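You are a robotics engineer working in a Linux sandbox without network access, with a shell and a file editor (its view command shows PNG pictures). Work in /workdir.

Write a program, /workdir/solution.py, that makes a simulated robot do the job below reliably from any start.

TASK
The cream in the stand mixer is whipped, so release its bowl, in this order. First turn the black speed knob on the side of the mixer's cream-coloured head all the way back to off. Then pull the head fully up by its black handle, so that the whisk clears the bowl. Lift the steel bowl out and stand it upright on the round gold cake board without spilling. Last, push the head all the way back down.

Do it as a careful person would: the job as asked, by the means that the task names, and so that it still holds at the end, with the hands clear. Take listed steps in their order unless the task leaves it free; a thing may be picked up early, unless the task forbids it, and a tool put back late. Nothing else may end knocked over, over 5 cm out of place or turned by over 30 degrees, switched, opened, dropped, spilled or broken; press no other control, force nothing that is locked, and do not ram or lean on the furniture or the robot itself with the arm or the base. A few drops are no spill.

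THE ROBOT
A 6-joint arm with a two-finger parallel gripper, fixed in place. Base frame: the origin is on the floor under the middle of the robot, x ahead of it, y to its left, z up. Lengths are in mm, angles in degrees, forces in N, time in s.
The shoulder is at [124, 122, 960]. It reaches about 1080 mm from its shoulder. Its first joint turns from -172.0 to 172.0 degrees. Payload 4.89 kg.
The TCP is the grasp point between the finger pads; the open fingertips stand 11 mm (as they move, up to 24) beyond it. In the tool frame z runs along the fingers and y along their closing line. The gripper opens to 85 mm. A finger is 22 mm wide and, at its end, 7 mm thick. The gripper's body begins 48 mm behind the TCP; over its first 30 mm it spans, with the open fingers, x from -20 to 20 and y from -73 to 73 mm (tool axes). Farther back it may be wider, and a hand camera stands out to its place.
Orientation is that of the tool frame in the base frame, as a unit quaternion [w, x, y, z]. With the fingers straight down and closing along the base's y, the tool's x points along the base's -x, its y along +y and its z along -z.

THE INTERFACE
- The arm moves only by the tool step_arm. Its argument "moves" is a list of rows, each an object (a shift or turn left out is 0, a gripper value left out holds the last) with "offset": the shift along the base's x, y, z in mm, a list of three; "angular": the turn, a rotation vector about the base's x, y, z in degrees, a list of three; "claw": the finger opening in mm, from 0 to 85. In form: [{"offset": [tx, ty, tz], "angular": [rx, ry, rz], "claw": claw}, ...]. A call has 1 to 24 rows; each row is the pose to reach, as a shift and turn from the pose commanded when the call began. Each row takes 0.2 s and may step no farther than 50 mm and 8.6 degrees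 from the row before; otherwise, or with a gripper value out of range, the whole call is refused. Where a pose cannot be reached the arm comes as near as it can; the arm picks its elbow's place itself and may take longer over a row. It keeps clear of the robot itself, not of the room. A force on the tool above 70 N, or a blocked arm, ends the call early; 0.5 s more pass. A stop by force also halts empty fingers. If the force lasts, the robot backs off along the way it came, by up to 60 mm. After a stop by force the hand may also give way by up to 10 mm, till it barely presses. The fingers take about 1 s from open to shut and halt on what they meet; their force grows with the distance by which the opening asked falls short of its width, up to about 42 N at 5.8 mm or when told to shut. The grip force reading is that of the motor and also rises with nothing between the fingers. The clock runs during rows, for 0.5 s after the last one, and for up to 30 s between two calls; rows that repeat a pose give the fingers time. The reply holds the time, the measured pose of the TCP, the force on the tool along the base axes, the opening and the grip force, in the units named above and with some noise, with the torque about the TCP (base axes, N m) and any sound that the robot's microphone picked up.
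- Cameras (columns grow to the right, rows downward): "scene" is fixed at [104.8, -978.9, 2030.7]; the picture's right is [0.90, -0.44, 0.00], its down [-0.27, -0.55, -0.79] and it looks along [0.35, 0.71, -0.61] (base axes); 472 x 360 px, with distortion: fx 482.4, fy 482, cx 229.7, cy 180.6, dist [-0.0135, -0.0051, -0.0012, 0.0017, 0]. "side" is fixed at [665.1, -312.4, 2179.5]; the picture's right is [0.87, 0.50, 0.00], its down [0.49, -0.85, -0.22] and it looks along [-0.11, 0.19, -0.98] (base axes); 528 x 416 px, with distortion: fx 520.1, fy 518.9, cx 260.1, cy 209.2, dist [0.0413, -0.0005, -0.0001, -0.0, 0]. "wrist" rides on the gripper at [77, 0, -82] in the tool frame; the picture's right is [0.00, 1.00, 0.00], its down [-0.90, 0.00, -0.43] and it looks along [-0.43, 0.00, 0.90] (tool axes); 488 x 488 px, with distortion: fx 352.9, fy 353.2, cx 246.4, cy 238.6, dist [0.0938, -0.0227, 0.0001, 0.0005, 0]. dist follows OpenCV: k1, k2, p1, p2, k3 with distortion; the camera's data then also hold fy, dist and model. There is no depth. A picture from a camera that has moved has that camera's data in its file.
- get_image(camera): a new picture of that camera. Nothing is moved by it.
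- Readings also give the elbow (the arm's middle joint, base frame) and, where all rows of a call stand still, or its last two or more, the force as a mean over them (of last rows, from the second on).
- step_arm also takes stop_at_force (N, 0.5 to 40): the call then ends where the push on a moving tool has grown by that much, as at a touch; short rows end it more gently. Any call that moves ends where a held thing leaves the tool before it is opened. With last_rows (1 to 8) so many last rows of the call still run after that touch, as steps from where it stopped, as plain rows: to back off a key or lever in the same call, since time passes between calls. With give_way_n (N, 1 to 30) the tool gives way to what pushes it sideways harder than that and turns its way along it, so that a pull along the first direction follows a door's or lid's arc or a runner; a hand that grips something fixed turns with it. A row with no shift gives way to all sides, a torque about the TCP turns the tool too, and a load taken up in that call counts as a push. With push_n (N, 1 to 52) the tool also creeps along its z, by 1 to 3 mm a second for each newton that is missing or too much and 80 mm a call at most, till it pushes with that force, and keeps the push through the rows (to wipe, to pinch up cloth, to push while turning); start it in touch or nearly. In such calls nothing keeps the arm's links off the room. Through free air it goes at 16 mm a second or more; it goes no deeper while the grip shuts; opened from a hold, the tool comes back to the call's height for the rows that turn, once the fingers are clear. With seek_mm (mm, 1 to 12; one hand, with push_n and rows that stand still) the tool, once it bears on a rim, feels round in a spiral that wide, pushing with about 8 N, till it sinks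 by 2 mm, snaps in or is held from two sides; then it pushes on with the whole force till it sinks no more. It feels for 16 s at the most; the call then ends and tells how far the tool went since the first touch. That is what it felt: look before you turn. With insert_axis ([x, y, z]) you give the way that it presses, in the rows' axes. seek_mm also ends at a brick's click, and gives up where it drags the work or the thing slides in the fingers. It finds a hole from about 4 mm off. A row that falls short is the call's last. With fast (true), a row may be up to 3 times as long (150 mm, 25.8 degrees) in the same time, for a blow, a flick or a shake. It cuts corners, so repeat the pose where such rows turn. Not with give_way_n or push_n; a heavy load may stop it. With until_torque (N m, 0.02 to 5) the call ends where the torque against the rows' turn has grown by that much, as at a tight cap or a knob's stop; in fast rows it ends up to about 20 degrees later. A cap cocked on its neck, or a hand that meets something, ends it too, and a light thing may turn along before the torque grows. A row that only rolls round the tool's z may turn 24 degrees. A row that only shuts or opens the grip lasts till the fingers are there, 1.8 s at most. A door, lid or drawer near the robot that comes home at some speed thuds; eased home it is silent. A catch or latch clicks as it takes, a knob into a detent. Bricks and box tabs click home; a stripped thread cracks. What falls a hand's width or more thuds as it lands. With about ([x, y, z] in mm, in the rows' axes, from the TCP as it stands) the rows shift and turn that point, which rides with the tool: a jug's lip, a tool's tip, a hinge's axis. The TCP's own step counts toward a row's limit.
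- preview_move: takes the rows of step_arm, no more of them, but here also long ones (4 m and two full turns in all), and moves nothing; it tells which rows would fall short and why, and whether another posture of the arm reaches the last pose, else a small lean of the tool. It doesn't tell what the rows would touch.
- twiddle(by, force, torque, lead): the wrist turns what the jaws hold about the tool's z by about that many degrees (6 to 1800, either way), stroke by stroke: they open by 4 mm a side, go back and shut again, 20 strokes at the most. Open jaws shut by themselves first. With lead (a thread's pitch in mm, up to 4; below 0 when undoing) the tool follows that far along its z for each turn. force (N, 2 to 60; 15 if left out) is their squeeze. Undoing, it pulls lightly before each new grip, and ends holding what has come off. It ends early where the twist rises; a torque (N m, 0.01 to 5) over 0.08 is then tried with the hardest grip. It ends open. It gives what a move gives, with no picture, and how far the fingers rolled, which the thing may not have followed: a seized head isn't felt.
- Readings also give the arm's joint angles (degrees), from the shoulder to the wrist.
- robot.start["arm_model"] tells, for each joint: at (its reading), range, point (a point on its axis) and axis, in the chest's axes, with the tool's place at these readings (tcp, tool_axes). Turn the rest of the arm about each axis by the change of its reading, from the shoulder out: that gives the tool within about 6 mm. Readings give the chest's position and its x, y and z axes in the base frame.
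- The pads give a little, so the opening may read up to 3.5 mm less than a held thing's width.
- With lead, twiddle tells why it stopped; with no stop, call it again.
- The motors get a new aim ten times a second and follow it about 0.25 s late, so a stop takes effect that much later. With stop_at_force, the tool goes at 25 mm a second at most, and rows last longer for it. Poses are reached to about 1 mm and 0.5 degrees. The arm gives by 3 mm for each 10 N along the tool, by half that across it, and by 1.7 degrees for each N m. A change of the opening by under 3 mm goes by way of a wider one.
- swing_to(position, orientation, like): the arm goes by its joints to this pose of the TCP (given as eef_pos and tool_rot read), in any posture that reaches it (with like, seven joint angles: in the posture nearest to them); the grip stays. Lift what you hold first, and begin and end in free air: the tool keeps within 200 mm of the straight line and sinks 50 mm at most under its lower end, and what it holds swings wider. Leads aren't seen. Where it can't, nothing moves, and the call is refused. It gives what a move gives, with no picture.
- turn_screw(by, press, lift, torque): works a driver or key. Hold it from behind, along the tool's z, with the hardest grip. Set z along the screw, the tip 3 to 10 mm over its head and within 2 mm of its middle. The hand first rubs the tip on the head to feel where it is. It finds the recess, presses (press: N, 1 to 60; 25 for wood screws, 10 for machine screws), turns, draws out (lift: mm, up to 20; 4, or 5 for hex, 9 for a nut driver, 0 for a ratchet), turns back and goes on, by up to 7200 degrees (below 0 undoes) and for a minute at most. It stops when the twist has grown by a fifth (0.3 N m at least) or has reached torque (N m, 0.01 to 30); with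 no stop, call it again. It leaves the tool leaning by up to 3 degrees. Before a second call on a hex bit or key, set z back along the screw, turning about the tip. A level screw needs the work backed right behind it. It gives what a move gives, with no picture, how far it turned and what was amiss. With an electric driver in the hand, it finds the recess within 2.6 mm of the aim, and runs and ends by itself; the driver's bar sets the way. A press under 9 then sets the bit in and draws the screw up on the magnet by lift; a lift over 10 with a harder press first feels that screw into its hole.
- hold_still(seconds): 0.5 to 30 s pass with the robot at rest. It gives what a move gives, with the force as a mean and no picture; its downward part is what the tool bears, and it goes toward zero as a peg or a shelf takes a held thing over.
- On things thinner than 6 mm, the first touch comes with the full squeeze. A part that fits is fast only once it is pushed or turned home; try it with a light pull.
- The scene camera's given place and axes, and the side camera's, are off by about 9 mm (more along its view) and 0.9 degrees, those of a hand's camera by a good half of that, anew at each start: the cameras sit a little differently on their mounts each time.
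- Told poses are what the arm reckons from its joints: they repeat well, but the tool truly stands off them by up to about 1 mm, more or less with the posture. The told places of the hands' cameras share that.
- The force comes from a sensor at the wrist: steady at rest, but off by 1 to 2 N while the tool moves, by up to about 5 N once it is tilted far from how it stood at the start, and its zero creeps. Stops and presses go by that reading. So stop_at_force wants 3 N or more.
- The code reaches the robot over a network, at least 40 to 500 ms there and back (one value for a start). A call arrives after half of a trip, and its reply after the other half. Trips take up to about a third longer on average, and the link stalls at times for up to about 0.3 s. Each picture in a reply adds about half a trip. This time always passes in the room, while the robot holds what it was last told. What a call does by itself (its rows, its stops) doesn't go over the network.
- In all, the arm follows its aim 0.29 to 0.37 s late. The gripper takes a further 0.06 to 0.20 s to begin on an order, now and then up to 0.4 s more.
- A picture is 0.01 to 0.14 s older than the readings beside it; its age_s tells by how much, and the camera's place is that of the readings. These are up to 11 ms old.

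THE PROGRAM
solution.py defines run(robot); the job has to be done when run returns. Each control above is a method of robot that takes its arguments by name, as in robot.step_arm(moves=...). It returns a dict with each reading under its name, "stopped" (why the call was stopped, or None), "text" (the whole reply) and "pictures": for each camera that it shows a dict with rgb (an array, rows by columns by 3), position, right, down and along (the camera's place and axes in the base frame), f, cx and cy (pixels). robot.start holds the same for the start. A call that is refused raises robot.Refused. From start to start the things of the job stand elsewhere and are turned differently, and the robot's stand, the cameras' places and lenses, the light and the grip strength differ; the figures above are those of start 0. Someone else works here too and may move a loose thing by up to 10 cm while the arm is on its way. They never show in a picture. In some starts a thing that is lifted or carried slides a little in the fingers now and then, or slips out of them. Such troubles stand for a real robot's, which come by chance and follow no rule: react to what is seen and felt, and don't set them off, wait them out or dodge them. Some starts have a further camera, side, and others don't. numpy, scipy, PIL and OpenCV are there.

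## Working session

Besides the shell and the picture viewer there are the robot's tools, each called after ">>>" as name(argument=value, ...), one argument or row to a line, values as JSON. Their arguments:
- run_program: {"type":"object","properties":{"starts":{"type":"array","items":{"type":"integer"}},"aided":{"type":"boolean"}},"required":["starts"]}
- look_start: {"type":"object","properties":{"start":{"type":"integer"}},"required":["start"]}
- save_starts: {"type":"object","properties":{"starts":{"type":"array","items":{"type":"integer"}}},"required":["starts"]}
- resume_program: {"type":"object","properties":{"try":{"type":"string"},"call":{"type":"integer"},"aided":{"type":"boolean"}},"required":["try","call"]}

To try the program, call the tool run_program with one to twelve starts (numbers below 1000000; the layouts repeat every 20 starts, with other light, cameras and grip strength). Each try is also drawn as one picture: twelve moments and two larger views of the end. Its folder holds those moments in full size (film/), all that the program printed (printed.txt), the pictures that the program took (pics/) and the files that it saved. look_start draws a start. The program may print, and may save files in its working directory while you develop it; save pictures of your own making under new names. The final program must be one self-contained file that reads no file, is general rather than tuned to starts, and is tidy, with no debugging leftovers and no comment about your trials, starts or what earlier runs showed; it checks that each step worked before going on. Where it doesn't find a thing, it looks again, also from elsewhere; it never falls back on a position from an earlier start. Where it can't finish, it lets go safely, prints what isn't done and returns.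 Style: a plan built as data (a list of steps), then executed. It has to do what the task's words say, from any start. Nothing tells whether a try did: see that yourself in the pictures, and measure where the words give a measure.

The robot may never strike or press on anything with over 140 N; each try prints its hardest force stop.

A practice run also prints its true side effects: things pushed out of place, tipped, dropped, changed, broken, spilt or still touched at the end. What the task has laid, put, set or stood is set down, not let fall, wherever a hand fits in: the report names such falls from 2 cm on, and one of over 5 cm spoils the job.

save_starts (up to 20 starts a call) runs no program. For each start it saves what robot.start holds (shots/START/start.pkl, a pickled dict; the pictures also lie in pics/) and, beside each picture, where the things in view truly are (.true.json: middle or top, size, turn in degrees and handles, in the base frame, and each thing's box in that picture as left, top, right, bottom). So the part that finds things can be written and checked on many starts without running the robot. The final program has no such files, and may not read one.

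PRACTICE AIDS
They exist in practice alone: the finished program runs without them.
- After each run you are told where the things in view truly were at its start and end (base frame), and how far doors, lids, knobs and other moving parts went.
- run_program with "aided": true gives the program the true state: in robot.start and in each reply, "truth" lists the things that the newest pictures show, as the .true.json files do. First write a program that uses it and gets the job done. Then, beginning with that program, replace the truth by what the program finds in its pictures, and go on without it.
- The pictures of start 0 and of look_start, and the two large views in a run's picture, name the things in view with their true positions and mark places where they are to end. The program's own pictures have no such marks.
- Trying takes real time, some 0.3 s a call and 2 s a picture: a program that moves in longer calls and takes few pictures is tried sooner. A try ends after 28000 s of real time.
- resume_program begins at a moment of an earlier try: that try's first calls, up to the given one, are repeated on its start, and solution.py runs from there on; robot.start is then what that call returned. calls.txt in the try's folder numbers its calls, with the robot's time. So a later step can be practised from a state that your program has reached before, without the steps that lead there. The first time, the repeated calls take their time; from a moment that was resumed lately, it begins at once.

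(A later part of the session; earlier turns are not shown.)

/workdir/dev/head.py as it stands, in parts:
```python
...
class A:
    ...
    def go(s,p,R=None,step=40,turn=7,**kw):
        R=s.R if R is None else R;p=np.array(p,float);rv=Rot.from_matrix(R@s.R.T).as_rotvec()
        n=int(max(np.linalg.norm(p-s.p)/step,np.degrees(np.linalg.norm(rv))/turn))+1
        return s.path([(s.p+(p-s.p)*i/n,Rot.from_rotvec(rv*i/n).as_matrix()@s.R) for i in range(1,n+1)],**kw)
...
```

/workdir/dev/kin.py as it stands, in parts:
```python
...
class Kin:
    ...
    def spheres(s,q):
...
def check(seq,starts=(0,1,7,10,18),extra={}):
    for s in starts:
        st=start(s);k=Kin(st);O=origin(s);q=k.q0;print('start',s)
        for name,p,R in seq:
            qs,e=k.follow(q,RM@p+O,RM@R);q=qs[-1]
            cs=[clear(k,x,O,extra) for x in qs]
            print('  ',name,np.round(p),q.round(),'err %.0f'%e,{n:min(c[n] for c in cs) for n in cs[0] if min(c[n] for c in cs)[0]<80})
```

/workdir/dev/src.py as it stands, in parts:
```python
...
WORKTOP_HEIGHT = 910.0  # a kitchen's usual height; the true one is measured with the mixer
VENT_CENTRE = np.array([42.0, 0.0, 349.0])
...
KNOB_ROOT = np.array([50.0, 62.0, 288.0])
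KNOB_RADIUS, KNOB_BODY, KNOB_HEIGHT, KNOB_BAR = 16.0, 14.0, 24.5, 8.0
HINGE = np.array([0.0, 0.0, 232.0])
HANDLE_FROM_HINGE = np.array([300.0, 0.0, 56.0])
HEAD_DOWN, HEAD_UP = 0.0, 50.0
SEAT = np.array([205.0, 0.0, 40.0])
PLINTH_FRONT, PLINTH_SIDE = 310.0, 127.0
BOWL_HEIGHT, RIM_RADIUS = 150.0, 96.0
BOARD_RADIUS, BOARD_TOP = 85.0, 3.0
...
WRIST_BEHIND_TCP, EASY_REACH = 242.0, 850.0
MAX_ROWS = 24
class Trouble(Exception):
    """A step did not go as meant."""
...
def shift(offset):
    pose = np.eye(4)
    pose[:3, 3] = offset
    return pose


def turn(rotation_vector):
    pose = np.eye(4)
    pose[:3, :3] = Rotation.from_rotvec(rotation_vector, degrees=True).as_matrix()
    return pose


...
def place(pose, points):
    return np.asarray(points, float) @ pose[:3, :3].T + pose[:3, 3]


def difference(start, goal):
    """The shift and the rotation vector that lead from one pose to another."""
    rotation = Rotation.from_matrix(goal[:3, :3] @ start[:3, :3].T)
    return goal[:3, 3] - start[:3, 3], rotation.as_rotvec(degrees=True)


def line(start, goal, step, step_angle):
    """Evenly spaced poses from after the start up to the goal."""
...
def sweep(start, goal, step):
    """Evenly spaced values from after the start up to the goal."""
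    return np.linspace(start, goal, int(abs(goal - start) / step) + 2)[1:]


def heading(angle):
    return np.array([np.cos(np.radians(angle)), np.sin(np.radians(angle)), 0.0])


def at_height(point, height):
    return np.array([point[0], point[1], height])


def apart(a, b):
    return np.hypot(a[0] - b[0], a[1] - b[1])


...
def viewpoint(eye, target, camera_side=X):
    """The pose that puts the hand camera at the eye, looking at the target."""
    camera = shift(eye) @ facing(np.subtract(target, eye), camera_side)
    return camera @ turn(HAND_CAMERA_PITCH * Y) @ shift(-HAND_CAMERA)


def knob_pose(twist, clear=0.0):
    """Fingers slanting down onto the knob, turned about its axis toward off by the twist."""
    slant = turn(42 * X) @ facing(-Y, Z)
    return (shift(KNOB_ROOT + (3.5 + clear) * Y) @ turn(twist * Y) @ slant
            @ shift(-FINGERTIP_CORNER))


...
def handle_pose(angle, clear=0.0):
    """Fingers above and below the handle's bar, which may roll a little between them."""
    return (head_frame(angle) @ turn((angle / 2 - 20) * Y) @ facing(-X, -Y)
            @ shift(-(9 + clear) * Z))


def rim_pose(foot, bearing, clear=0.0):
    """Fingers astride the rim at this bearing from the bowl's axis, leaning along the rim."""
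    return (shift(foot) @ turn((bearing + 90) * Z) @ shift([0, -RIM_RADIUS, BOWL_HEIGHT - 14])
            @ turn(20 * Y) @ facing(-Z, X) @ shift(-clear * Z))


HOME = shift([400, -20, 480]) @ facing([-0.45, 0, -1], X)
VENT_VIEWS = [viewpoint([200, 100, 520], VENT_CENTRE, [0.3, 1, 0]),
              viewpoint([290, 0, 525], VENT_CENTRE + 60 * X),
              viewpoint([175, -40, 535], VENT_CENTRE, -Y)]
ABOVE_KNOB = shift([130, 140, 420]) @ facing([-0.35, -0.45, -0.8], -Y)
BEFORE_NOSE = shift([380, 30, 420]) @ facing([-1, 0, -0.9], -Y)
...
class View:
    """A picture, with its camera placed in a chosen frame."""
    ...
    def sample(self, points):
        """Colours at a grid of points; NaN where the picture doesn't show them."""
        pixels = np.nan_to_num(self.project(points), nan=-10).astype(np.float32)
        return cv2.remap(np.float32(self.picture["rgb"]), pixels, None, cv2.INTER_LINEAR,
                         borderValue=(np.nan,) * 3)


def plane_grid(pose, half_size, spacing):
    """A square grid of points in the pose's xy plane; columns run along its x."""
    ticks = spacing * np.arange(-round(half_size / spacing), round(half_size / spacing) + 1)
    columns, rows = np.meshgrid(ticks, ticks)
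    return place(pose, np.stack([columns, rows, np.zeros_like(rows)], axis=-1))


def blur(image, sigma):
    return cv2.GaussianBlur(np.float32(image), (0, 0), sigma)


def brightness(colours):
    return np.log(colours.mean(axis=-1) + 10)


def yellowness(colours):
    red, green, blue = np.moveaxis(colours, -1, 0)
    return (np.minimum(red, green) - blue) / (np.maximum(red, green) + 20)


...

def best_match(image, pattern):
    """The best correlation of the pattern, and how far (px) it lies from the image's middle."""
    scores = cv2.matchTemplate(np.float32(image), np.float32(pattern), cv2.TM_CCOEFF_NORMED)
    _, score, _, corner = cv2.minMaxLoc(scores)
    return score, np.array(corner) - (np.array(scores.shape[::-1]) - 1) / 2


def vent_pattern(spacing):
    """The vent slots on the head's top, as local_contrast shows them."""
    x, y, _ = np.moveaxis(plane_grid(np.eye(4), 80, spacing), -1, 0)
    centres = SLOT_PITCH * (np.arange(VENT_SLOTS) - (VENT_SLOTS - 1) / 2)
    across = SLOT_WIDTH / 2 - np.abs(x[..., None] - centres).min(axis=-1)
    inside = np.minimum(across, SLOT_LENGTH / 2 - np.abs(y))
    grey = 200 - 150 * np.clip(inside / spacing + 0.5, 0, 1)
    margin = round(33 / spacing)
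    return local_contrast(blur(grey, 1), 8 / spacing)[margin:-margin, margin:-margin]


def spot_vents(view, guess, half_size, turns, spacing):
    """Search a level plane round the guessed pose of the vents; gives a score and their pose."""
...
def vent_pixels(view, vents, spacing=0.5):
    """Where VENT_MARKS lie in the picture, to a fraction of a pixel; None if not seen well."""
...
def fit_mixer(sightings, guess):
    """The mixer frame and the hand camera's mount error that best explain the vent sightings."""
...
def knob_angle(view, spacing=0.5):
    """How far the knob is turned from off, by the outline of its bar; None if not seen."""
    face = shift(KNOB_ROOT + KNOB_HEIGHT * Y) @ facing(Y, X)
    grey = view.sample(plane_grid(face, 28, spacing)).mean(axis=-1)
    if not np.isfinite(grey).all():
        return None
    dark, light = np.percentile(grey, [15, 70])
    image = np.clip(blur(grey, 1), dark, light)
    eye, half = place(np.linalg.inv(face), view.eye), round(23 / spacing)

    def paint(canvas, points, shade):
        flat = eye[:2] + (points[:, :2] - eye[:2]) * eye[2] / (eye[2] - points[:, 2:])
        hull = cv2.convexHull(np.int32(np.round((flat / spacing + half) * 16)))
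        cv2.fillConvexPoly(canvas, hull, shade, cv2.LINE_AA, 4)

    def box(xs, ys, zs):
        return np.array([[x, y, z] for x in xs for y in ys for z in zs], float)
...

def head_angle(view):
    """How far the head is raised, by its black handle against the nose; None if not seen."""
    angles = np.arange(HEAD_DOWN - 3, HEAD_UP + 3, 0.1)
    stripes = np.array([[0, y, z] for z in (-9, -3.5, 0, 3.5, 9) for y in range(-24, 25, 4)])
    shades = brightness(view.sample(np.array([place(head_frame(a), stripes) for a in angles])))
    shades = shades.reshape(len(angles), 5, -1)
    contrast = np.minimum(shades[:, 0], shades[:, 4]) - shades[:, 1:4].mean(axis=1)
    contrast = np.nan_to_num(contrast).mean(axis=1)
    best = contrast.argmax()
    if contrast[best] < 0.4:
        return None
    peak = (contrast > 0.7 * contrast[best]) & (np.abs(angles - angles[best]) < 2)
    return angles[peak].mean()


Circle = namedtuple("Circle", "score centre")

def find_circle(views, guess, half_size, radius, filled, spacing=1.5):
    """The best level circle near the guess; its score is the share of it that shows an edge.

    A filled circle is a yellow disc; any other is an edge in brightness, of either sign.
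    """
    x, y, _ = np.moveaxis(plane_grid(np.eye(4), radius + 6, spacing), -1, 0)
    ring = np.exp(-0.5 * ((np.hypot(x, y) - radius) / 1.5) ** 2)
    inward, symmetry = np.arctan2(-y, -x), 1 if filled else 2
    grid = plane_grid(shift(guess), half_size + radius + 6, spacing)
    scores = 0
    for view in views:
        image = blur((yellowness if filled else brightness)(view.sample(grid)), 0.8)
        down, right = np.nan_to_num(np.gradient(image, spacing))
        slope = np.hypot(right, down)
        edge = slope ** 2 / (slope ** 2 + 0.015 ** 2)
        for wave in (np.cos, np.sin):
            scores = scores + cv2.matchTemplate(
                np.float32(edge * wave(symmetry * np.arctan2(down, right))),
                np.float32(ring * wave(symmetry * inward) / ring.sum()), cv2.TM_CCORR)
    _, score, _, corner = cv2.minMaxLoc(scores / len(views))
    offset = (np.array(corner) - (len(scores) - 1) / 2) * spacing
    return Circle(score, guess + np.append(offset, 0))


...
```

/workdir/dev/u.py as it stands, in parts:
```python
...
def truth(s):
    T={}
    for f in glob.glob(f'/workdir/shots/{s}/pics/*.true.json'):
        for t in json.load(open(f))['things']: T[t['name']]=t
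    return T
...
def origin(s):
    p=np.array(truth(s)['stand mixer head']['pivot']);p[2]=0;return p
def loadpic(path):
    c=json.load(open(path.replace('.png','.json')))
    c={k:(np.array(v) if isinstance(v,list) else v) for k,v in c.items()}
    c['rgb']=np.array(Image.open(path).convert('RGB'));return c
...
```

View /workdir/pics/o.png

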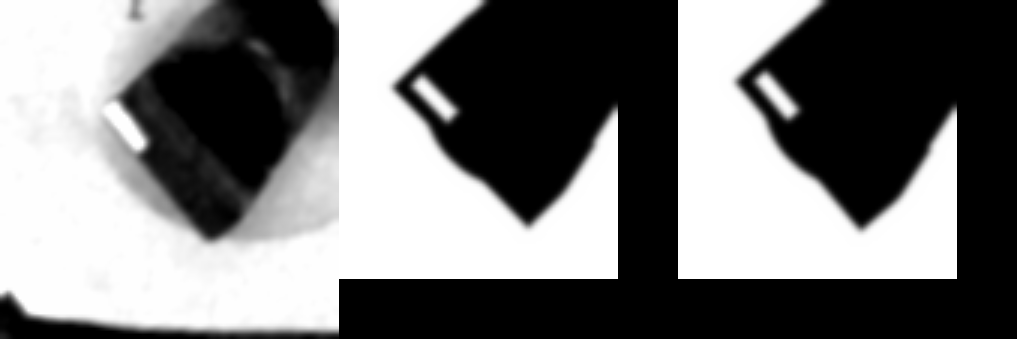

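```bash
cd /workdir/dev; python3 - <<'E'
s=open('src.py').read()
s=s.replace("KNOB_RADIUS, KNOB_BODY, KNOB_HEIGHT, KNOB_BAR = 16.0, 14.0, 24.5, 8.0","KNOB_RADIUS, KNOB_BODY, KNOB_HEIGHT, KNOB_BAR = 14.5, 14.0, 24.5, 5.0")
s=s.replace("BOWL_HEIGHT, RIM_RADIUS = 150.0, 96.0","BOWL_HEIGHT, RIM_RADIUS, WALL_RADIUS = 150.0, 98.0, 96.0")
s=s.replace("shift([0, -RIM_RADIUS, BOWL_HEIGHT - 14])","shift([0, -WALL_RADIUS, BOWL_HEIGHT - 14])")
a=s.index("def best_match");b=s.index("def vent_pattern")
s=s[:a]+'''def peak(scores):
    """The highest score, and how far (px) it lies from the middle."""
    _, score, _, where = cv2.minMaxLoc(scores)
    return score, np.array(where) - (np.array(scores.shape[::-1]) - 1) / 2


def best_match(image, pattern):
    """The peak of the pattern's correlation with an image of about unit contrast."""
    image, pattern = np.float32(image), np.float32(pattern - pattern.mean())
    window = np.full(pattern.shape, 1 / pattern.size, np.float32)
    mean, square, product = (cv2.matchTemplate(a, b, cv2.TM_CCORR) for a, b in (
        (image, window), (image ** 2, window), (image, window * pattern / pattern.std())))
    return peak(product / np.sqrt(np.maximum(square - mean ** 2, 0.05)))


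'''+s[b:]
s=s.replace("image = np.clip(blur(grey, 1), dark, light)","image = np.clip((blur(grey, 1) - dark) / (light - dark + 1), 0, 1)")
s=s.replace("plane_grid(face, 28, spacing)","plane_grid(face, 23, spacing)").replace("round(23 / spacing)","round(19 / spacing)")
s=s.replace("    peak = (contrast > 0.7","    crest = (contrast > 0.7").replace("angles[peak]","angles[crest]")
s=s.replace('''def head_angle(view):
    """How far the head is raised, by its black handle against the nose; None if not seen."""
    angles = np.arange(HEAD_DOWN - 3, HEAD_UP + 3, 0.1)''','''def head_angle(view, near):
    """How far the head is raised, by its black handle against the nose; None if not seen."""
    angles = near + np.arange(-7, 7, 0.1)''')
a=s.index("def find_circle")
s=s[:a]+'''def find_circle(views, guess, half_size, radius, edges, spacing=1.5):
    """The best level circle near the guess; its score is the share of it that shows an edge.

    edges gives, for a picture's colours and a ring's inward directions, pairs to correlate.
    """
    x, y, _ = np.moveaxis(plane_grid(np.eye(4), radius + 6, spacing), -1, 0)
    ring = np.exp(-0.5 * (np.hypot(x, y) - radius) ** 2)
    ring /= ring.sum() * len(views)
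    grid = plane_grid(shift(guess), half_size + radius + 6, spacing)
    score, offset = peak(sum(
        cv2.matchTemplate(np.float32(seen), np.float32(ring * wanted), cv2.TM_CCORR)
        for view in views for seen, wanted in edges(view.sample(grid), np.arctan2(-y, -x))))
    return Circle(score, guess + np.append(offset * spacing, 0))


def gold_edges(colours, inward):
    """Edges that get yellower toward the inside."""
    down, right = np.nan_to_num(np.gradient(blur(yellowness(colours), 1.2)))
    size = np.sqrt(right ** 2 + down ** 2 + 0.025 ** 2)
    return (right / size, np.cos(inward)), (down / size, np.sin(inward))


def steel_edges(colours, inward):
    """Steps and thin lines in brightness, of either sign."""
    down, right = np.nan_to_num(np.gradient(blur(brightness(colours), 0.6)))
    size = blur(right ** 2 + down ** 2, 0.9) + 0.02 ** 2
    return ((blur(right ** 2 - down ** 2, 0.9) / size, np.cos(2 * inward)),
            (blur(2 * right * down, 0.9) / size, np.sin(2 * inward)))


def find_board(views, guess, half_size):
    return find_circle(views, at_height(guess, BOARD_TOP), half_size, BOARD_RADIUS, gold_edges)


def over_plinth(point, margin=0.0):
    return point[0] < PLINTH_FRONT + margin and abs(point[1]) < PLINTH_SIDE + margin


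def find_bowl(views, guess, half_size):
    """The middle of the bowl's foot, found by its rim, on the mixer or on the worktop."""
    found = [Circle(0.0, guess)]
    for floor, on_mixer in ((SEAT[2], True), (BOARD_TOP, False)):
        rim = find_circle(views, at_height(guess, floor + BOWL_HEIGHT), half_size, RIM_RADIUS,
                          steel_edges)
        if over_plinth(rim.centre) == on_mixer:
            found.append(Circle(rim.score, at_height(rim.centre, floor)))
    return max(found, key=lambda circle: circle.score)


# ---------------------------------------------------------------- moving

class Arm:
    """The robot, with poses and forces given in a frame of choice."""

    def __init__(self, robot):
        self.robot = robot
        self.reading = robot.start
        self.frame = np.eye(4)
        self.mount_error = np.zeros(6)
        self.aim = self.pose

    def work_in(self, frame):
        self.aim = np.linalg.inv(frame) @ self.frame @ self.aim
        self.frame = frame

    @property
    def pose(self):
        w, x, y, z = self.reading["tool_rot"]
        rotation = Rotation.from_quat([x, y, z, w]).as_rotvec(degrees=True)
        return np.linalg.inv(self.frame) @ shift(self.reading["eef_pos"]) @ turn(rotation)

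    @property
    def force(self):
        return self.frame[:3, :3].T @ self.reading["wrist_force"]

    @property
    def opening(self):
        return self.reading["gripper_width"]

    @property
    def shoulder(self):
        """Where the first joint's axis meets the shoulder's height."""
        start = self.robot.start
        point = np.add(start["chest position"], start["arm_model"]["point"][0])
        return place(np.linalg.inv(self.frame), point)

    def follow(self, poses, claw=None, **stops):
        """Pass through the poses; gives the reason if the arm stopped before the last."""
        for first in range(0, len(poses), MAX_ROWS):
            batch, rows = poses[first:first + MAX_ROWS], []
            for pose in batch:
                offset, rotation = difference(self.frame @ self.aim, self.frame @ pose)
                rows.append({"offset": offset.tolist(), "angular": rotation.tolist()})
                if claw is not None:
                    rows[-1]["claw"] = claw
            self.reading = self.robot.step_arm(moves=rows, **stops)
            reason = self.reading["stopped"]
            if not reason and "out of reach" in self.reading["text"]:
                reason = "a pose is out of reach"
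            self.aim = self.pose if reason else batch[-1]
            if reason:
                return reason
        return None

    def move(self, *goals, step=35.0, step_angle=7.0, **options):
        """Go straight from goal to goal; any stop on the way is trouble."""
        poses = [self.aim]
        for goal in goals:
            poses += line(poses[-1], goal, step, step_angle)
        reason = self.follow(poses[1:], **options)
        if reason:
            raise Trouble(f"the arm stopped on its way ({reason})")

    def approach(self, goal):
        """Bring the open fingers up to a thing, slowly and stopping at any touch."""
        self.aim = self.pose
        self.move(goal, step=5.0, stop_at_force=8)

    def grip(self, opening):
        self.follow([self.aim], claw=opening)

    def back_off(self, distance):
        self.move(self.aim @ shift(-distance * Z), step=15.0)

    def bears(self):
        """The downward force on the resting tool."""
        self.reading = self.robot.hold_still(seconds=0.6)
        return -self.force[2]

    def picture(self, camera="wrist"):
        return self.robot.get_image(camera=camera)["pictures"][camera]

    def look(self):
        return View(self.picture(), self.frame, self.mount_error)


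# ---------------------------------------------------------------- the job

class Job:
    """The actions and checks of the plan, and what has been seen so far."""

    def __init__(self, robot):
        self.robot = robot
        self.arm = Arm(robot)
        self.mixer_found = False
        self.knob = None
        self.head = HEAD_DOWN
        self.bowl = SEAT
        self.board = None
        self.unladen = None  # what the empty hand bears; set only while the bowl is held

    # Finding the mixer

    def lookout(self, target):
        """A pose high over the robot's own place from which the hand camera sees the target."""
        shoulder = self.arm.shoulder
        toward = heading(np.degrees(np.arctan2(*(target - shoulder)[1::-1])))
        eye = shoulder + np.clip(apart(target, shoulder) - 430, 230, 400) * toward + 580 * Z
        return viewpoint(eye, target - 100 * toward, -toward)

    def mixer_candidates(self):
        """Likely poses of the vents: from the fixed cameras first, then from looks around."""
        level = WORKTOP_HEIGHT + VENT_CENTRE[2]

        def spot(pictures):
            found = [spot_vents(View(picture), shift([650, 0, level]), 750, range(0, 180, 9), 2.5)
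                     for picture in pictures]
            return [vents for score, vents in sorted(found, key=lambda entry: -entry[0])
                    if score > 0.5]

        fixed = [camera for camera in self.robot.start["pictures"] if camera != "wrist"]
        yield from spot([self.robot.start["pictures"][camera] for camera in fixed])
        for bearing in (-25, 10, 45):
            self.arm.move(self.lookout(at_height(800 * heading(bearing), level)), claw=85)
            yield from spot([self.arm.picture(camera) for camera in ["wrist"] + fixed])

    def sight_vents(self, guess, half_size, turns):
        """The vents' pose, and a sighting of them, from where the hand is; None if not seen."""
        view = self.arm.look()
        _, vents = spot_vents(view, guess, half_size, turns, 1.5)
        pixels = vent_pixels(view, vents)
        return None if pixels is None else (vents, (view.picture, pixels))

    def locate_mixer(self):
        arm = self.arm
        arm.work_in(np.eye(4))
        for vents in self.mixer_candidates():
            if vents[:3, 0] @ (arm.shoulder - vents[:3, 3]) < 0:
                vents = vents @ turn(180 * Z)
            arm.move(self.lookout(vents[:3, 3]), claw=85)
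            seen = self.sight_vents(vents, 120, range(-10, 11, 2))
            if seen:
                break
        else:
            raise Trouble("the mixer is not to be seen")
        arm.work_in(seen[0] @ shift(-VENT_CENTRE))
        sightings = [seen[1]]
        for pose in VENT_VIEWS:
            arm.move(pose)
            seen = self.sight_vents(shift(VENT_CENTRE), 90, range(-4, 5, 2))
            if seen:
                sightings.append(seen[1])
        frame, mount_error, misfit = fit_mixer(sightings, arm.frame)
        self.mixer_found = len(sightings) >= 3 and misfit < 0.7
        if self.mixer_found:
            arm.work_in(frame)
            arm.mount_error = mount_error

    def mixer_is_known(self):
        return self.mixer_found

    # The speed knob

    def read_knob(self):
        for twist, clear in ((20, 105), (10, 90), (28, 115)):
            self.arm.move(knob_pose(twist, clear), claw=55)
            self.knob = knob_angle(self.arm.look())
            if self.knob is not None:
                return
        raise Trouble("the knob's setting is not to be seen")

    def switch_off(self):
        """Turn in short strokes, with a grip so light that it slips at the knob's stop."""
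        arm = self.arm
        arm.move(ABOVE_KNOB, claw=55)
        self.read_knob()
        due = max(self.knob, 0) + 8
        strokes = int(np.ceil(due / 28))
        for _ in range(strokes):
            arm.move(knob_pose(0, 35))
            arm.approach(knob_pose(0))
            arm.grip(27)
            if not 27.5 < arm.opening < 36:
                raise Trouble("the fingers missed the knob")
            arm.follow([knob_pose(twist) for twist in sweep(0, due / strokes, 2)], until_torque=0.6)
            arm.grip(55)
            arm.move(shift(35 * Y) @ arm.aim, step=15.0)

    def knob_is_off(self):
        self.read_knob()
        self.arm.move(ABOVE_KNOB)
        return abs(self.knob) <= 5

    # The head

    def read_head(self):
        """Measure the head's angle, looking along its arc from where it was last."""
        others = sorted(np.linspace(HEAD_DOWN, HEAD_UP, 6), key=lambda a: abs(a - self.head))
        for near in [self.head] + others:
            self.arm.move(handle_pose(near, 55), claw=45)
            angle = head_angle(self.arm.look(), near)
            if angle is not None:
                self.head = angle
                return
        raise Trouble("the head's handle is not to be seen")

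    def swing_head(self, goal):
        """Lead the head by its handle along its arc, and ease it against the stop."""
        arm = self.arm
        way = 1 if goal == HEAD_UP else -1
        self.read_head()
        arm.approach(handle_pose(self.head))
        arm.grip(0)
        if not 6 < arm.opening < 16:
            raise Trouble("the fingers missed the head's handle")
        nearly = goal - way * min(2.5, way * (goal - self.head))
        if not arm.follow([handle_pose(angle) for angle in sweep(self.head, nearly, 2.2)]):
            arm.follow([handle_pose(angle) for angle in sweep(nearly, goal + 2 * way, 0.2)],
                       stop_at_force=8)
        x, _, z = place(arm.pose, 9 * Z) - HINGE
        self.head = np.degrees(np.arctan2(z, x) - np.arctan2(*HANDLE_FROM_HINGE[::-2]))
        arm.grip(45)
        arm.back_off(30)

    def raise_head(self):
        self.arm.move(BEFORE_NOSE)
        self.swing_head(HEAD_UP)

    def lower_head(self):
        self.arm.move(HOME, handle_pose(self.head, 100))
        self.swing_head(HEAD_DOWN)

    def head_is_up(self):
        self.read_head()
        return abs(self.head - HEAD_UP) < 1

    def head_is_down(self):
        self.read_head()
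        return abs(self.head - HEAD_DOWN) < 1

    # The bowl and the cake board

    def survey_bowl(self):
        """Find the bowl, looking round where it was last; gives the views that show it."""
        for guess in (self.bowl, self.bowl - 120 * Y, self.bowl + 120 * X):
            views = []
            for bearing in (-35, 0):
                eye = at_height(guess + 280 * heading(bearing), 400)
                self.arm.move(viewpoint(eye, at_height(guess, 90)), claw=85)
                views.append(self.arm.look())
            bowl = find_bowl(views, guess, 170)
            if bowl.score > 0.5:
                self.bowl = bowl.centre
                return views
        raise Trouble("the bowl is not to be seen standing upright")

    def survey_board(self):
        """Find the board on the worktop, beginning where it was last or beside the mixer."""
        spots = [np.array([280.0, side, 0]) for side in (-330, -200, -480)]
        for spot in ([] if self.board is None else [self.board]) + spots:
            self.arm.move(viewpoint(at_height(spot + [190, 70, 0], 430), spot), claw=85)
            board = find_board([self.arm.look()], spot, 280)
            if board.score > 0.4:
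                self.board = board.centre
                return
        raise Trouble("the cake board is not to be seen")

    def grip_bearing(self, foot):
        """Where to hold the rim: away from the whisk, and turned toward the robot if far off."""
        for bearing in range(-80, 1, 10):
            wrist = rim_pose(foot, bearing, WRIST_BEHIND_TCP)[:3, 3]
            if np.linalg.norm(wrist - self.arm.shoulder) < EASY_REACH:
                break
        return bearing

    def carrying_pose(self, point, floor):
        """The pose that holds the bowl over the point, just clear of that floor."""
        foot = at_height(point, floor + 24)
        return rim_pose(foot, self.grip_bearing(foot))

    def take_bowl(self):
        arm = self.arm
        bearing = self.grip_bearing(self.bowl)
        arm.move(rim_pose(self.bowl, bearing, 65), claw=35)
        arm.approach(rim_pose(self.bowl, bearing))
        unladen = arm.bears()
        arm.grip(0)
        if not 1.5 < arm.opening < 9:
            raise Trouble("the fingers missed the bowl's rim")
        self.unladen = unladen
        self.carry(self.carrying_pose(self.bowl, self.bowl[2]), step=3.0)

    def carry(self, *goals, step=12.0):
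        arm = self.arm
        try:
            arm.move(*goals, step=step, step_angle=3.0)
        finally:
            self.bowl = place(arm.pose @ np.linalg.inv(rim_pose(np.zeros(3), 0)), np.zeros(3))
        if arm.opening < 1.5 or arm.bears() - self.unladen < 3:
            raise Trouble("the hand no longer bears the bowl")

    def carry_to(self, point):
        """Carry the bowl low: just over the plinth while near it, else just over the worktop."""
        def floor(spot):
            return SEAT[2] if over_plinth(spot, margin=RIM_RADIUS) else BOARD_TOP

        start, goals = self.bowl, []
        spots = [start + (point - start) * part
                 for part in np.append(0, sweep(0, 1, 12 / (apart(point, start) + 1)))]
        for here, there in zip(spots, spots[1:]):
            if floor(here) != floor(there):
                edge = there if floor(there) < floor(here) else here
                goals += [self.carrying_pose(edge, floor(spot)) for spot in (here, there)]
        self.carry(*goals, self.carrying_pose(point, floor(point)))

    def sight_board(self):
        """Hold the bowl short of the board, where the hand camera sees past it, and look."""
        for offset in ([25, 170, 0], [90, 170, 0], [25, 280, 0], [-20, 60, 0]):
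            spot = np.clip(self.board + offset, [SEAT[0], -np.inf, 0], [390, -40, 0])
            self.carry_to(spot)
            board = find_board([self.arm.look()], self.board, 160)
            if board.score > 0.3:
                self.board = board.centre
                return
        raise Trouble("the cake board is not to be seen")

    def set_down(self):
        """Lower the bowl until what is under it takes its weight, then let go."""
        arm = self.arm
        lowest = shift(-(self.bowl[2] + 12) * Z) @ arm.aim
        arm.follow(line(arm.aim, lowest, 1.5, 1.0), stop_at_force=5)
        for _ in range(6):
            if arm.bears() - self.unladen < 1.5:
                break
            arm.follow(line(arm.aim, shift(-2.5 * Z) @ arm.aim, 1.5, 1.0))
        self.unladen = None
        arm.grip(35)
        arm.back_off(70)

    def move_bowl(self):
        self.arm.move(HOME, claw=85)
        if self.board is None:
            self.survey_board()
        self.survey_bowl()
        self.take_bowl()
        for _ in range(3):
            self.sight_board()
            self.carry_to(self.board)
            under = find_board([self.arm.look()], self.board, 130)
            if under.score > 0.06 and apart(under.centre, self.board) < 15:
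                break
        self.set_down()

    def bowl_is_on_board(self):
        views = self.survey_bowl()
        board = find_board(views, self.bowl, 130)
        if board.score < 0.12:
            return False
        self.board = board.centre
        return apart(self.bowl, self.board) < 25

    # Leaving

    def withdraw(self):
        self.arm.move(BEFORE_NOSE, HOME, claw=85)

    def hand_is_clear(self):
        return np.linalg.norm(difference(self.arm.pose, HOME)[0]) < 20

    def let_go(self):
        """After trouble: set down what is held, open the fingers and draw back."""
        arm = self.arm
        if self.unladen is not None and arm.opening > 1.5:
            self.set_down()
        else:
            self.unladen = None
            arm.grip(min(85, arm.opening + 30))
            arm.back_off(60)


Step = namedtuple("Step", "name action check tries")

PLAN = [
    Step("find the mixer", Job.locate_mixer, Job.mixer_is_known, 3),
    Step("turn the speed knob to off", Job.switch_off, Job.knob_is_off, 4),
    Step("pull the head fully up", Job.raise_head, Job.head_is_up, 3),
    Step("stand the bowl on the cake board", Job.move_bowl, Job.bowl_is_on_board, 6),
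    Step("push the head all the way down", Job.lower_head, Job.head_is_down, 3),
    Step("take the hand clear", Job.withdraw, Job.hand_is_clear, 2),
]


def carry_out(step, job):
    """Try the step until its check holds; tells whether it did."""
    for _ in range(step.tries):
        try:
            step.action(job)
            if step.check(job):
                return True
            print(f"{step.name}: the check does not hold yet")
        except (Trouble, job.robot.Refused) as trouble:
            print(f"{step.name}: {trouble}")
            try:
                job.let_go()
            except (Trouble, job.robot.Refused) as further:
                print(f"letting go: {further}")
    return False


def run(robot):
    job = Job(robot)
    for index, step in enumerate(PLAN):
        if not carry_out(step, job):
            print("Not done:", "; ".join(later.name for later in PLAN[index:]))
            return
        print("Done:", step.name)
'''
open('src.py','w').write(s)
E
cat > t1.py <<'E'
import time,sys
import u
from src import *
def Mf(O):
    M=np.eye(4);M[:3,:3]=u.RM;M[:3,3]=O+[0,0,910];return M
for s in range(20):
    st=u.start(s);M=Mf(u.origin(s));out=[];t=time.time()
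    for cam,p in st['pictures'].items():
        sc,v=spot_vents(View(p),shift([650,0,1259]),750,range(0,180,9),2.5)
        d=np.linalg.inv(M)@v
        out.append('%s %.2f (%d %d %d)'%(cam,sc,d[0,3]-42,d[1,3],(np.degrees(np.arctan2(d[1,0],d[0,0]))+90)%180-90))
    print(s,' | '.join(out),'%.1fs'%(time.time()-t))
M=Mf(np.array([681,-356,0.]));e=np.load('e002.npy')
C=[u.loadpic(x) for x in sorted(u.glob.glob('../runs/002_start10/pics/*wrist.png'))[1:]]
print([knob_angle(View(c,M,e)) for c in C[4:8]])
R=lambda r,n:View(u.loadpic(f'../runs/{r}_start10/pics/{n}_wrist.png'),M,e)
for n in ('073','075'): print(find_bowl([R('004',n)],SEAT,200))
for n in ('100','103','105','108','111','113','116','118'): print(n,find_bowl([R('005',n)],SEAT-150*Y,200),find_board([R('005',n)],SEAT-250*Y,200))
E
python3 t1.py 2>&1 | sed 's/  */ /g;s/Circle(score=//g;s/\(\.[0-9][0-9]\)[0-9]*/\1/g;s/centre=array//g'
```

```text
0 scene 0.87 (3 17 0) | wrist 0.38 (-35 -79 -45) | side 0.86 (6 2 0) 3.5s
1 scene 0.84 (3 -2 0) | wrist 0.25 (732 -173 -18) | side 0.90 (-1 -12 0) 3.3s
2 scene 0.96 (-3 0 0) | wrist 0.43 (566 0 0) | side 0.87 (-16 2 0) 3.1s
3 scene 0.93 (-1 -2 0) | wrist 0.45 (6 0 0) | side 0.92 (6 0 0) 3.0s
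4 scene 0.93 (11 2 0) | wrist 0.55 (-8 -7 0) | side 0.92 (-3 2 0) 3.1s
5 scene 0.84 (3 5 0) | wrist 0.79 (-3 5 0) | side 0.96 (-11 7 0) 3.3s
6 scene 0.92 (6 -2 0) | wrist 0.81 (3 -5 0) | side 0.94 (-6 9 0) 3.1s
7 scene 0.86 (-3 -19 0) | wrist 0.62 (1 5 0) | side 0.97 (1 -4 0) 3.0s
8 scene 0.98 (-13 22 0) | wrist 0.35 (229 -196 -72) | side 0.95 (-8 17 0) 3.1s
9 scene 0.90 (8 -7 0) | wrist 0.27 (723 -92 0) | side 0.94 (-3 15 0) 3.1s
10 scene 0.93 (9 -22 0) | wrist 0.28 (629 -139 0) | side 0.87 (-3 0 0) 3.2s
11 scene 0.95 (-10 -2 0) | wrist 0.37 (534 107 0) | side 0.92 (-10 -7 0) 3.2s
12 scene 0.93 (3 -7 0) | wrist 0.89 (8 2 0) | side 0.96 (-8 -7 0) 3.1s
13 scene 0.91 (-8 7 0) | wrist 0.23 (630 -64 -72) | side 0.95 (1 7 0) 3.2s
14 scene 0.88 (-26 -2 0) | wrist 0.23 (733 -171 -18) | side 0.93 (6 2 0) 3.5s
15 scene 0.91 (0 -1 0) | wrist 0.86 (-18 -4 0) | side 0.94 (1 -4 0) 4.0s
16 scene 0.83 (3 10 0) | wrist 0.36 (143 -236 0) | side 0.90 (8 8 0) 3.3s
17 scene 0.91 (9 3 0) | wrist 0.70 (14 10 0) | side 0.92 (1 -1 0) 3.3s
18 scene 0.92 (6 -12 0) | wrist 0.47 (278 389 0) | side 0.92 (1 -5 0) 3.4s
19 scene 0.98 (-8 -5 0) | wrist 0.37 (101 -84 -45) | side 0.94 (-6 4 0) 3.3s
[None, 40, 41, 42]
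0.71, ([203.5, 0. , 40. ]))
0.75, ([205., 0., 40.]))
100 0.0, ([ 205., -150., 40.])) 0.93, ([ 269.5, -257.5, 3. ]))
103 0.19, ([ 181. , -268.5, 3. ])) 0.13, ([ 269.5, -259. , 3. ]))
105 0.19, ([ 235., -279., 3.])) 0.12, ([ 263.5, -263.5, 3. ]))
108 0.18, ([ 260.5, -268.5, 3. ])) 0.12, ([ 271., -259., 3.]))
111 0.39, ([ 275.5, -261. , 3. ])) 0.11, ([ 265. , -263.5, 3. ]))
113 0.87, ([ 275.5, -261. , 3. ])) 0.14, ([ 269.5, -257.5, 3. ]))
116 0.19, ([152.5, -79.5, 40. ])) 0.12, ([ 91. , -308.5, 3. ]))
118 0.19, ([229., 0., 40.])) 0.24, ([ 269.5, -256. , 3. ]))
```

```bash
cd /workdir/dev; cat > mock.py <<'E'
import sys,inspect,collections
import u,kin,src
from src import *
class Mock:
    class Refused(Exception):pass
    def __init__(s,n,db):
        s.start=u.start(n);s.k=kin.Kin(s.start);s.q=s.k.q0;s.O=u.origin(n);s.w=85
        s.M=np.eye(4);s.M[:3,:3]=u.RM;s.M[:3,3]=s.O+[0,0,910]
        s.board=place(np.linalg.inv(s.M),u.truth(n)['cake board']['centre'])+db;s.board[1]=min(s.board[1],-225);s.board[0]=min(s.board[0],375);s.board[2]=3
        s.p,s.R=s.k.fk(s.q)[:2];s.knob=40;s.job=None;s.n=n;s.t=0
    def rd(s,st=None):
        x,y,z,w=Rotation.from_matrix(s.R).as_quat()
        held=s.job.unladen is not None and not s.down
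        return dict(stopped=st,text='',eef_pos=s.p.copy(),tool_rot=[w,x,y,z],wrist_force=[0,0,-8 if held else 0],gripper_width=s.w)
    down=False
    def hold_still(s,seconds):return s.rd()
    def get_image(s,camera):return dict(pictures=s.start['pictures'])
    def step_arm(s,moves,**kw):
        names=[f.function for f in inspect.stack(0) if f.filename.endswith('src.py') and f.function not in('follow','move','carry','approach','back_off','grip','carry_out','run','carry_to')]
        tag=names[0];p0,R0=s.p,s.R;st=None;s.down=tag=='set_down';s.t+=.2*len(moves)+.8
        for m in moves:
            p=p0+m['offset'];R=Rotation.from_rotvec(m['angular'],degrees=True).as_matrix()@R0
            assert np.linalg.norm(p-s.p)<50 and Rotation.from_matrix(R@s.R.T).magnitude()<np.radians(8.6)
            if tag=='set_down' and p[2]<1050:st='force';break
            s.p,s.R=p,R
            if 'claw' in m:s.w=max(m['claw'],{'switch_off':30,'swing_head':11,'take_bowl':3.6}.get(tag,0))
            s.q,e=s.k.ik(p,R,s.q)
            S=s.k.spheres(s.q);g=[(*(p+R@[0,y*(s.w/2+22),z]),20,6) for y in(-1,1) for z in(-35,-60)]+[(*(p+R@[0,0,-90]),40,6)]
            S=np.r_[S,g];C=(S[:,:3]-s.O)@u.RM;out={}
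            def box(C,lo,hi):return np.linalg.norm(np.maximum(0,np.maximum(np.array(lo)-C,C-np.array(hi))),axis=1)-S[:,3]
            for nme,(lo,hi) in kin.BOX.items():out[nme]=box(C,lo,hi)
            H=(C-[0,0,1142])@turn(-s.job.head*Y)[:3,:3]
            if tag!='swing_head':
                out['head']=box(H,[-20,-62,0],[275,62,118])
                out['beater']=np.hypot(np.maximum(0,np.hypot(H[:,0]-205,H[:,1])-np.interp(H[:,2],[-180,-150,-80],[30,50,60])),np.maximum(0,np.maximum(-180-H[:,2],H[:,2])))-S[:,3]
            L=LOG[tag]
            def lo(k,v):
                if k not in L or v<L[k][0]:L[k]=(round(float(v)),s.n)
            for k,d in out.items():lo(k,d.min())
            lo('-err',-e);lo('elbow',s.q[2]);lo('q0',s.q[0]);lo('lim',np.minimum(s.q-s.k.rng[:,0],s.k.rng[:,1]-s.q)[[0,1,3,4,5]].min());lo('q4',min(s.q[4],180-s.q[4]));lo('fold',164-s.q[2])
        if 'until_torque' in kw:s.knob=0
        return s.rd(st)
LOG=collections.defaultdict(dict)
def go(n,db):
    r=Mock(n,db);j=r.job=Job(r)
    src.spot_vents=lambda v,g,*a:(1,np.linalg.inv(j.arm.frame)@r.M@shift(VENT_CENTRE))
    src.vent_pixels=lambda *a:1
    src.fit_mixer=lambda *a:(r.M,np.zeros(6),0)
    src.knob_angle=lambda v:r.knob
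    src.head_angle=lambda v,near:float(np.clip(j.head,0,50))
    src.find_bowl=lambda v,g,h:Circle(1,j.bowl if j.bowl is SEAT else at_height(j.bowl,3))
    src.find_board=lambda v,g,h:Circle(1,r.board)
    for st in PLAN: assert carry_out(st,j),st
    return r.t
for n in range(20): t=go(n,np.zeros(3))
for n in (4,5,9,11,19,7,10):
    for db in ([-70,-70,0],[70,-70,0],[70,70,0],[-70,70,0]): go(n,np.array(db))
print(t)
for k,L in LOG.items():print(k,{a:b for a,b in L.items() if b[0]<{'-err':-1,'elbow':35,'q0':-65,'lim':25,'q4':30,'fold':15}.get(a,60)})
E
time python3 mock.py
```

```text
131.4
locate_mixer {'elbow': (14, 18), 'q0': (-68, 18)}
switch_off {'mw': (57, 3), 'head': (34, 0), 'q0': (-73, 10)}
read_knob {'mw': (45, 0), 'q0': (-76, 10)}
knob_is_off {'q0': (-75, 10)}
raise_head {'q0': (-68, 10)}
read_head {'mw': (40, 7), 'counter': (13, 11), 'head': (-19, 10), 'beater': (19, 0), '-err': (-880, 19), 'elbow': (2, 0), 'q0': (-170, 11), 'lim': (0, 0), 'q4': (19, 11)}
swing_head {'mw': (50, 17), 'counter': (-18, 11), '-err': (-897, 15), 'elbow': (2, 0), 'q0': (-170, 11), 'lim': (0, 0), 'q4': (19, 7)}
move_bowl {'beater': (15, 19), 'elbow': (29, 11)}
survey_board {}
survey_bowl {'counter': (-48, 10), 'beater': (59, 19), '-err': (-1102, 11), 'elbow': (2, 0), 'lim': (0, 0), 'q4': (27, 9), 'fold': (14, 9)}
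take_bowl {'beater': (-17, 0)}
sight_board {'beater': (6, 19)}
set_down {'head': (44, 19), 'beater': (26, 19), 'elbow': (28, 11)}
lower_head {'mw': (1, 7), 'counter': (-49, 4), '-err': (-1131, 19), 'elbow': (2, 0), 'q0': (-170, 11), 'lim': (0, 0), 'q4': (10, 0), 'fold': (0, 6)}
withdraw {'mw': (46, 7), 'counter': (23, 11), 'head': (-15, 10), 'beater': (23, 2), '-err': (-932, 19), 'elbow': (2, 19), 'q0': (-165, 9), 'lim': (0, 0), 'q4': (20, 11)}
real	0m45.056s
user	0m44.727s
sys	0m0.272s
```

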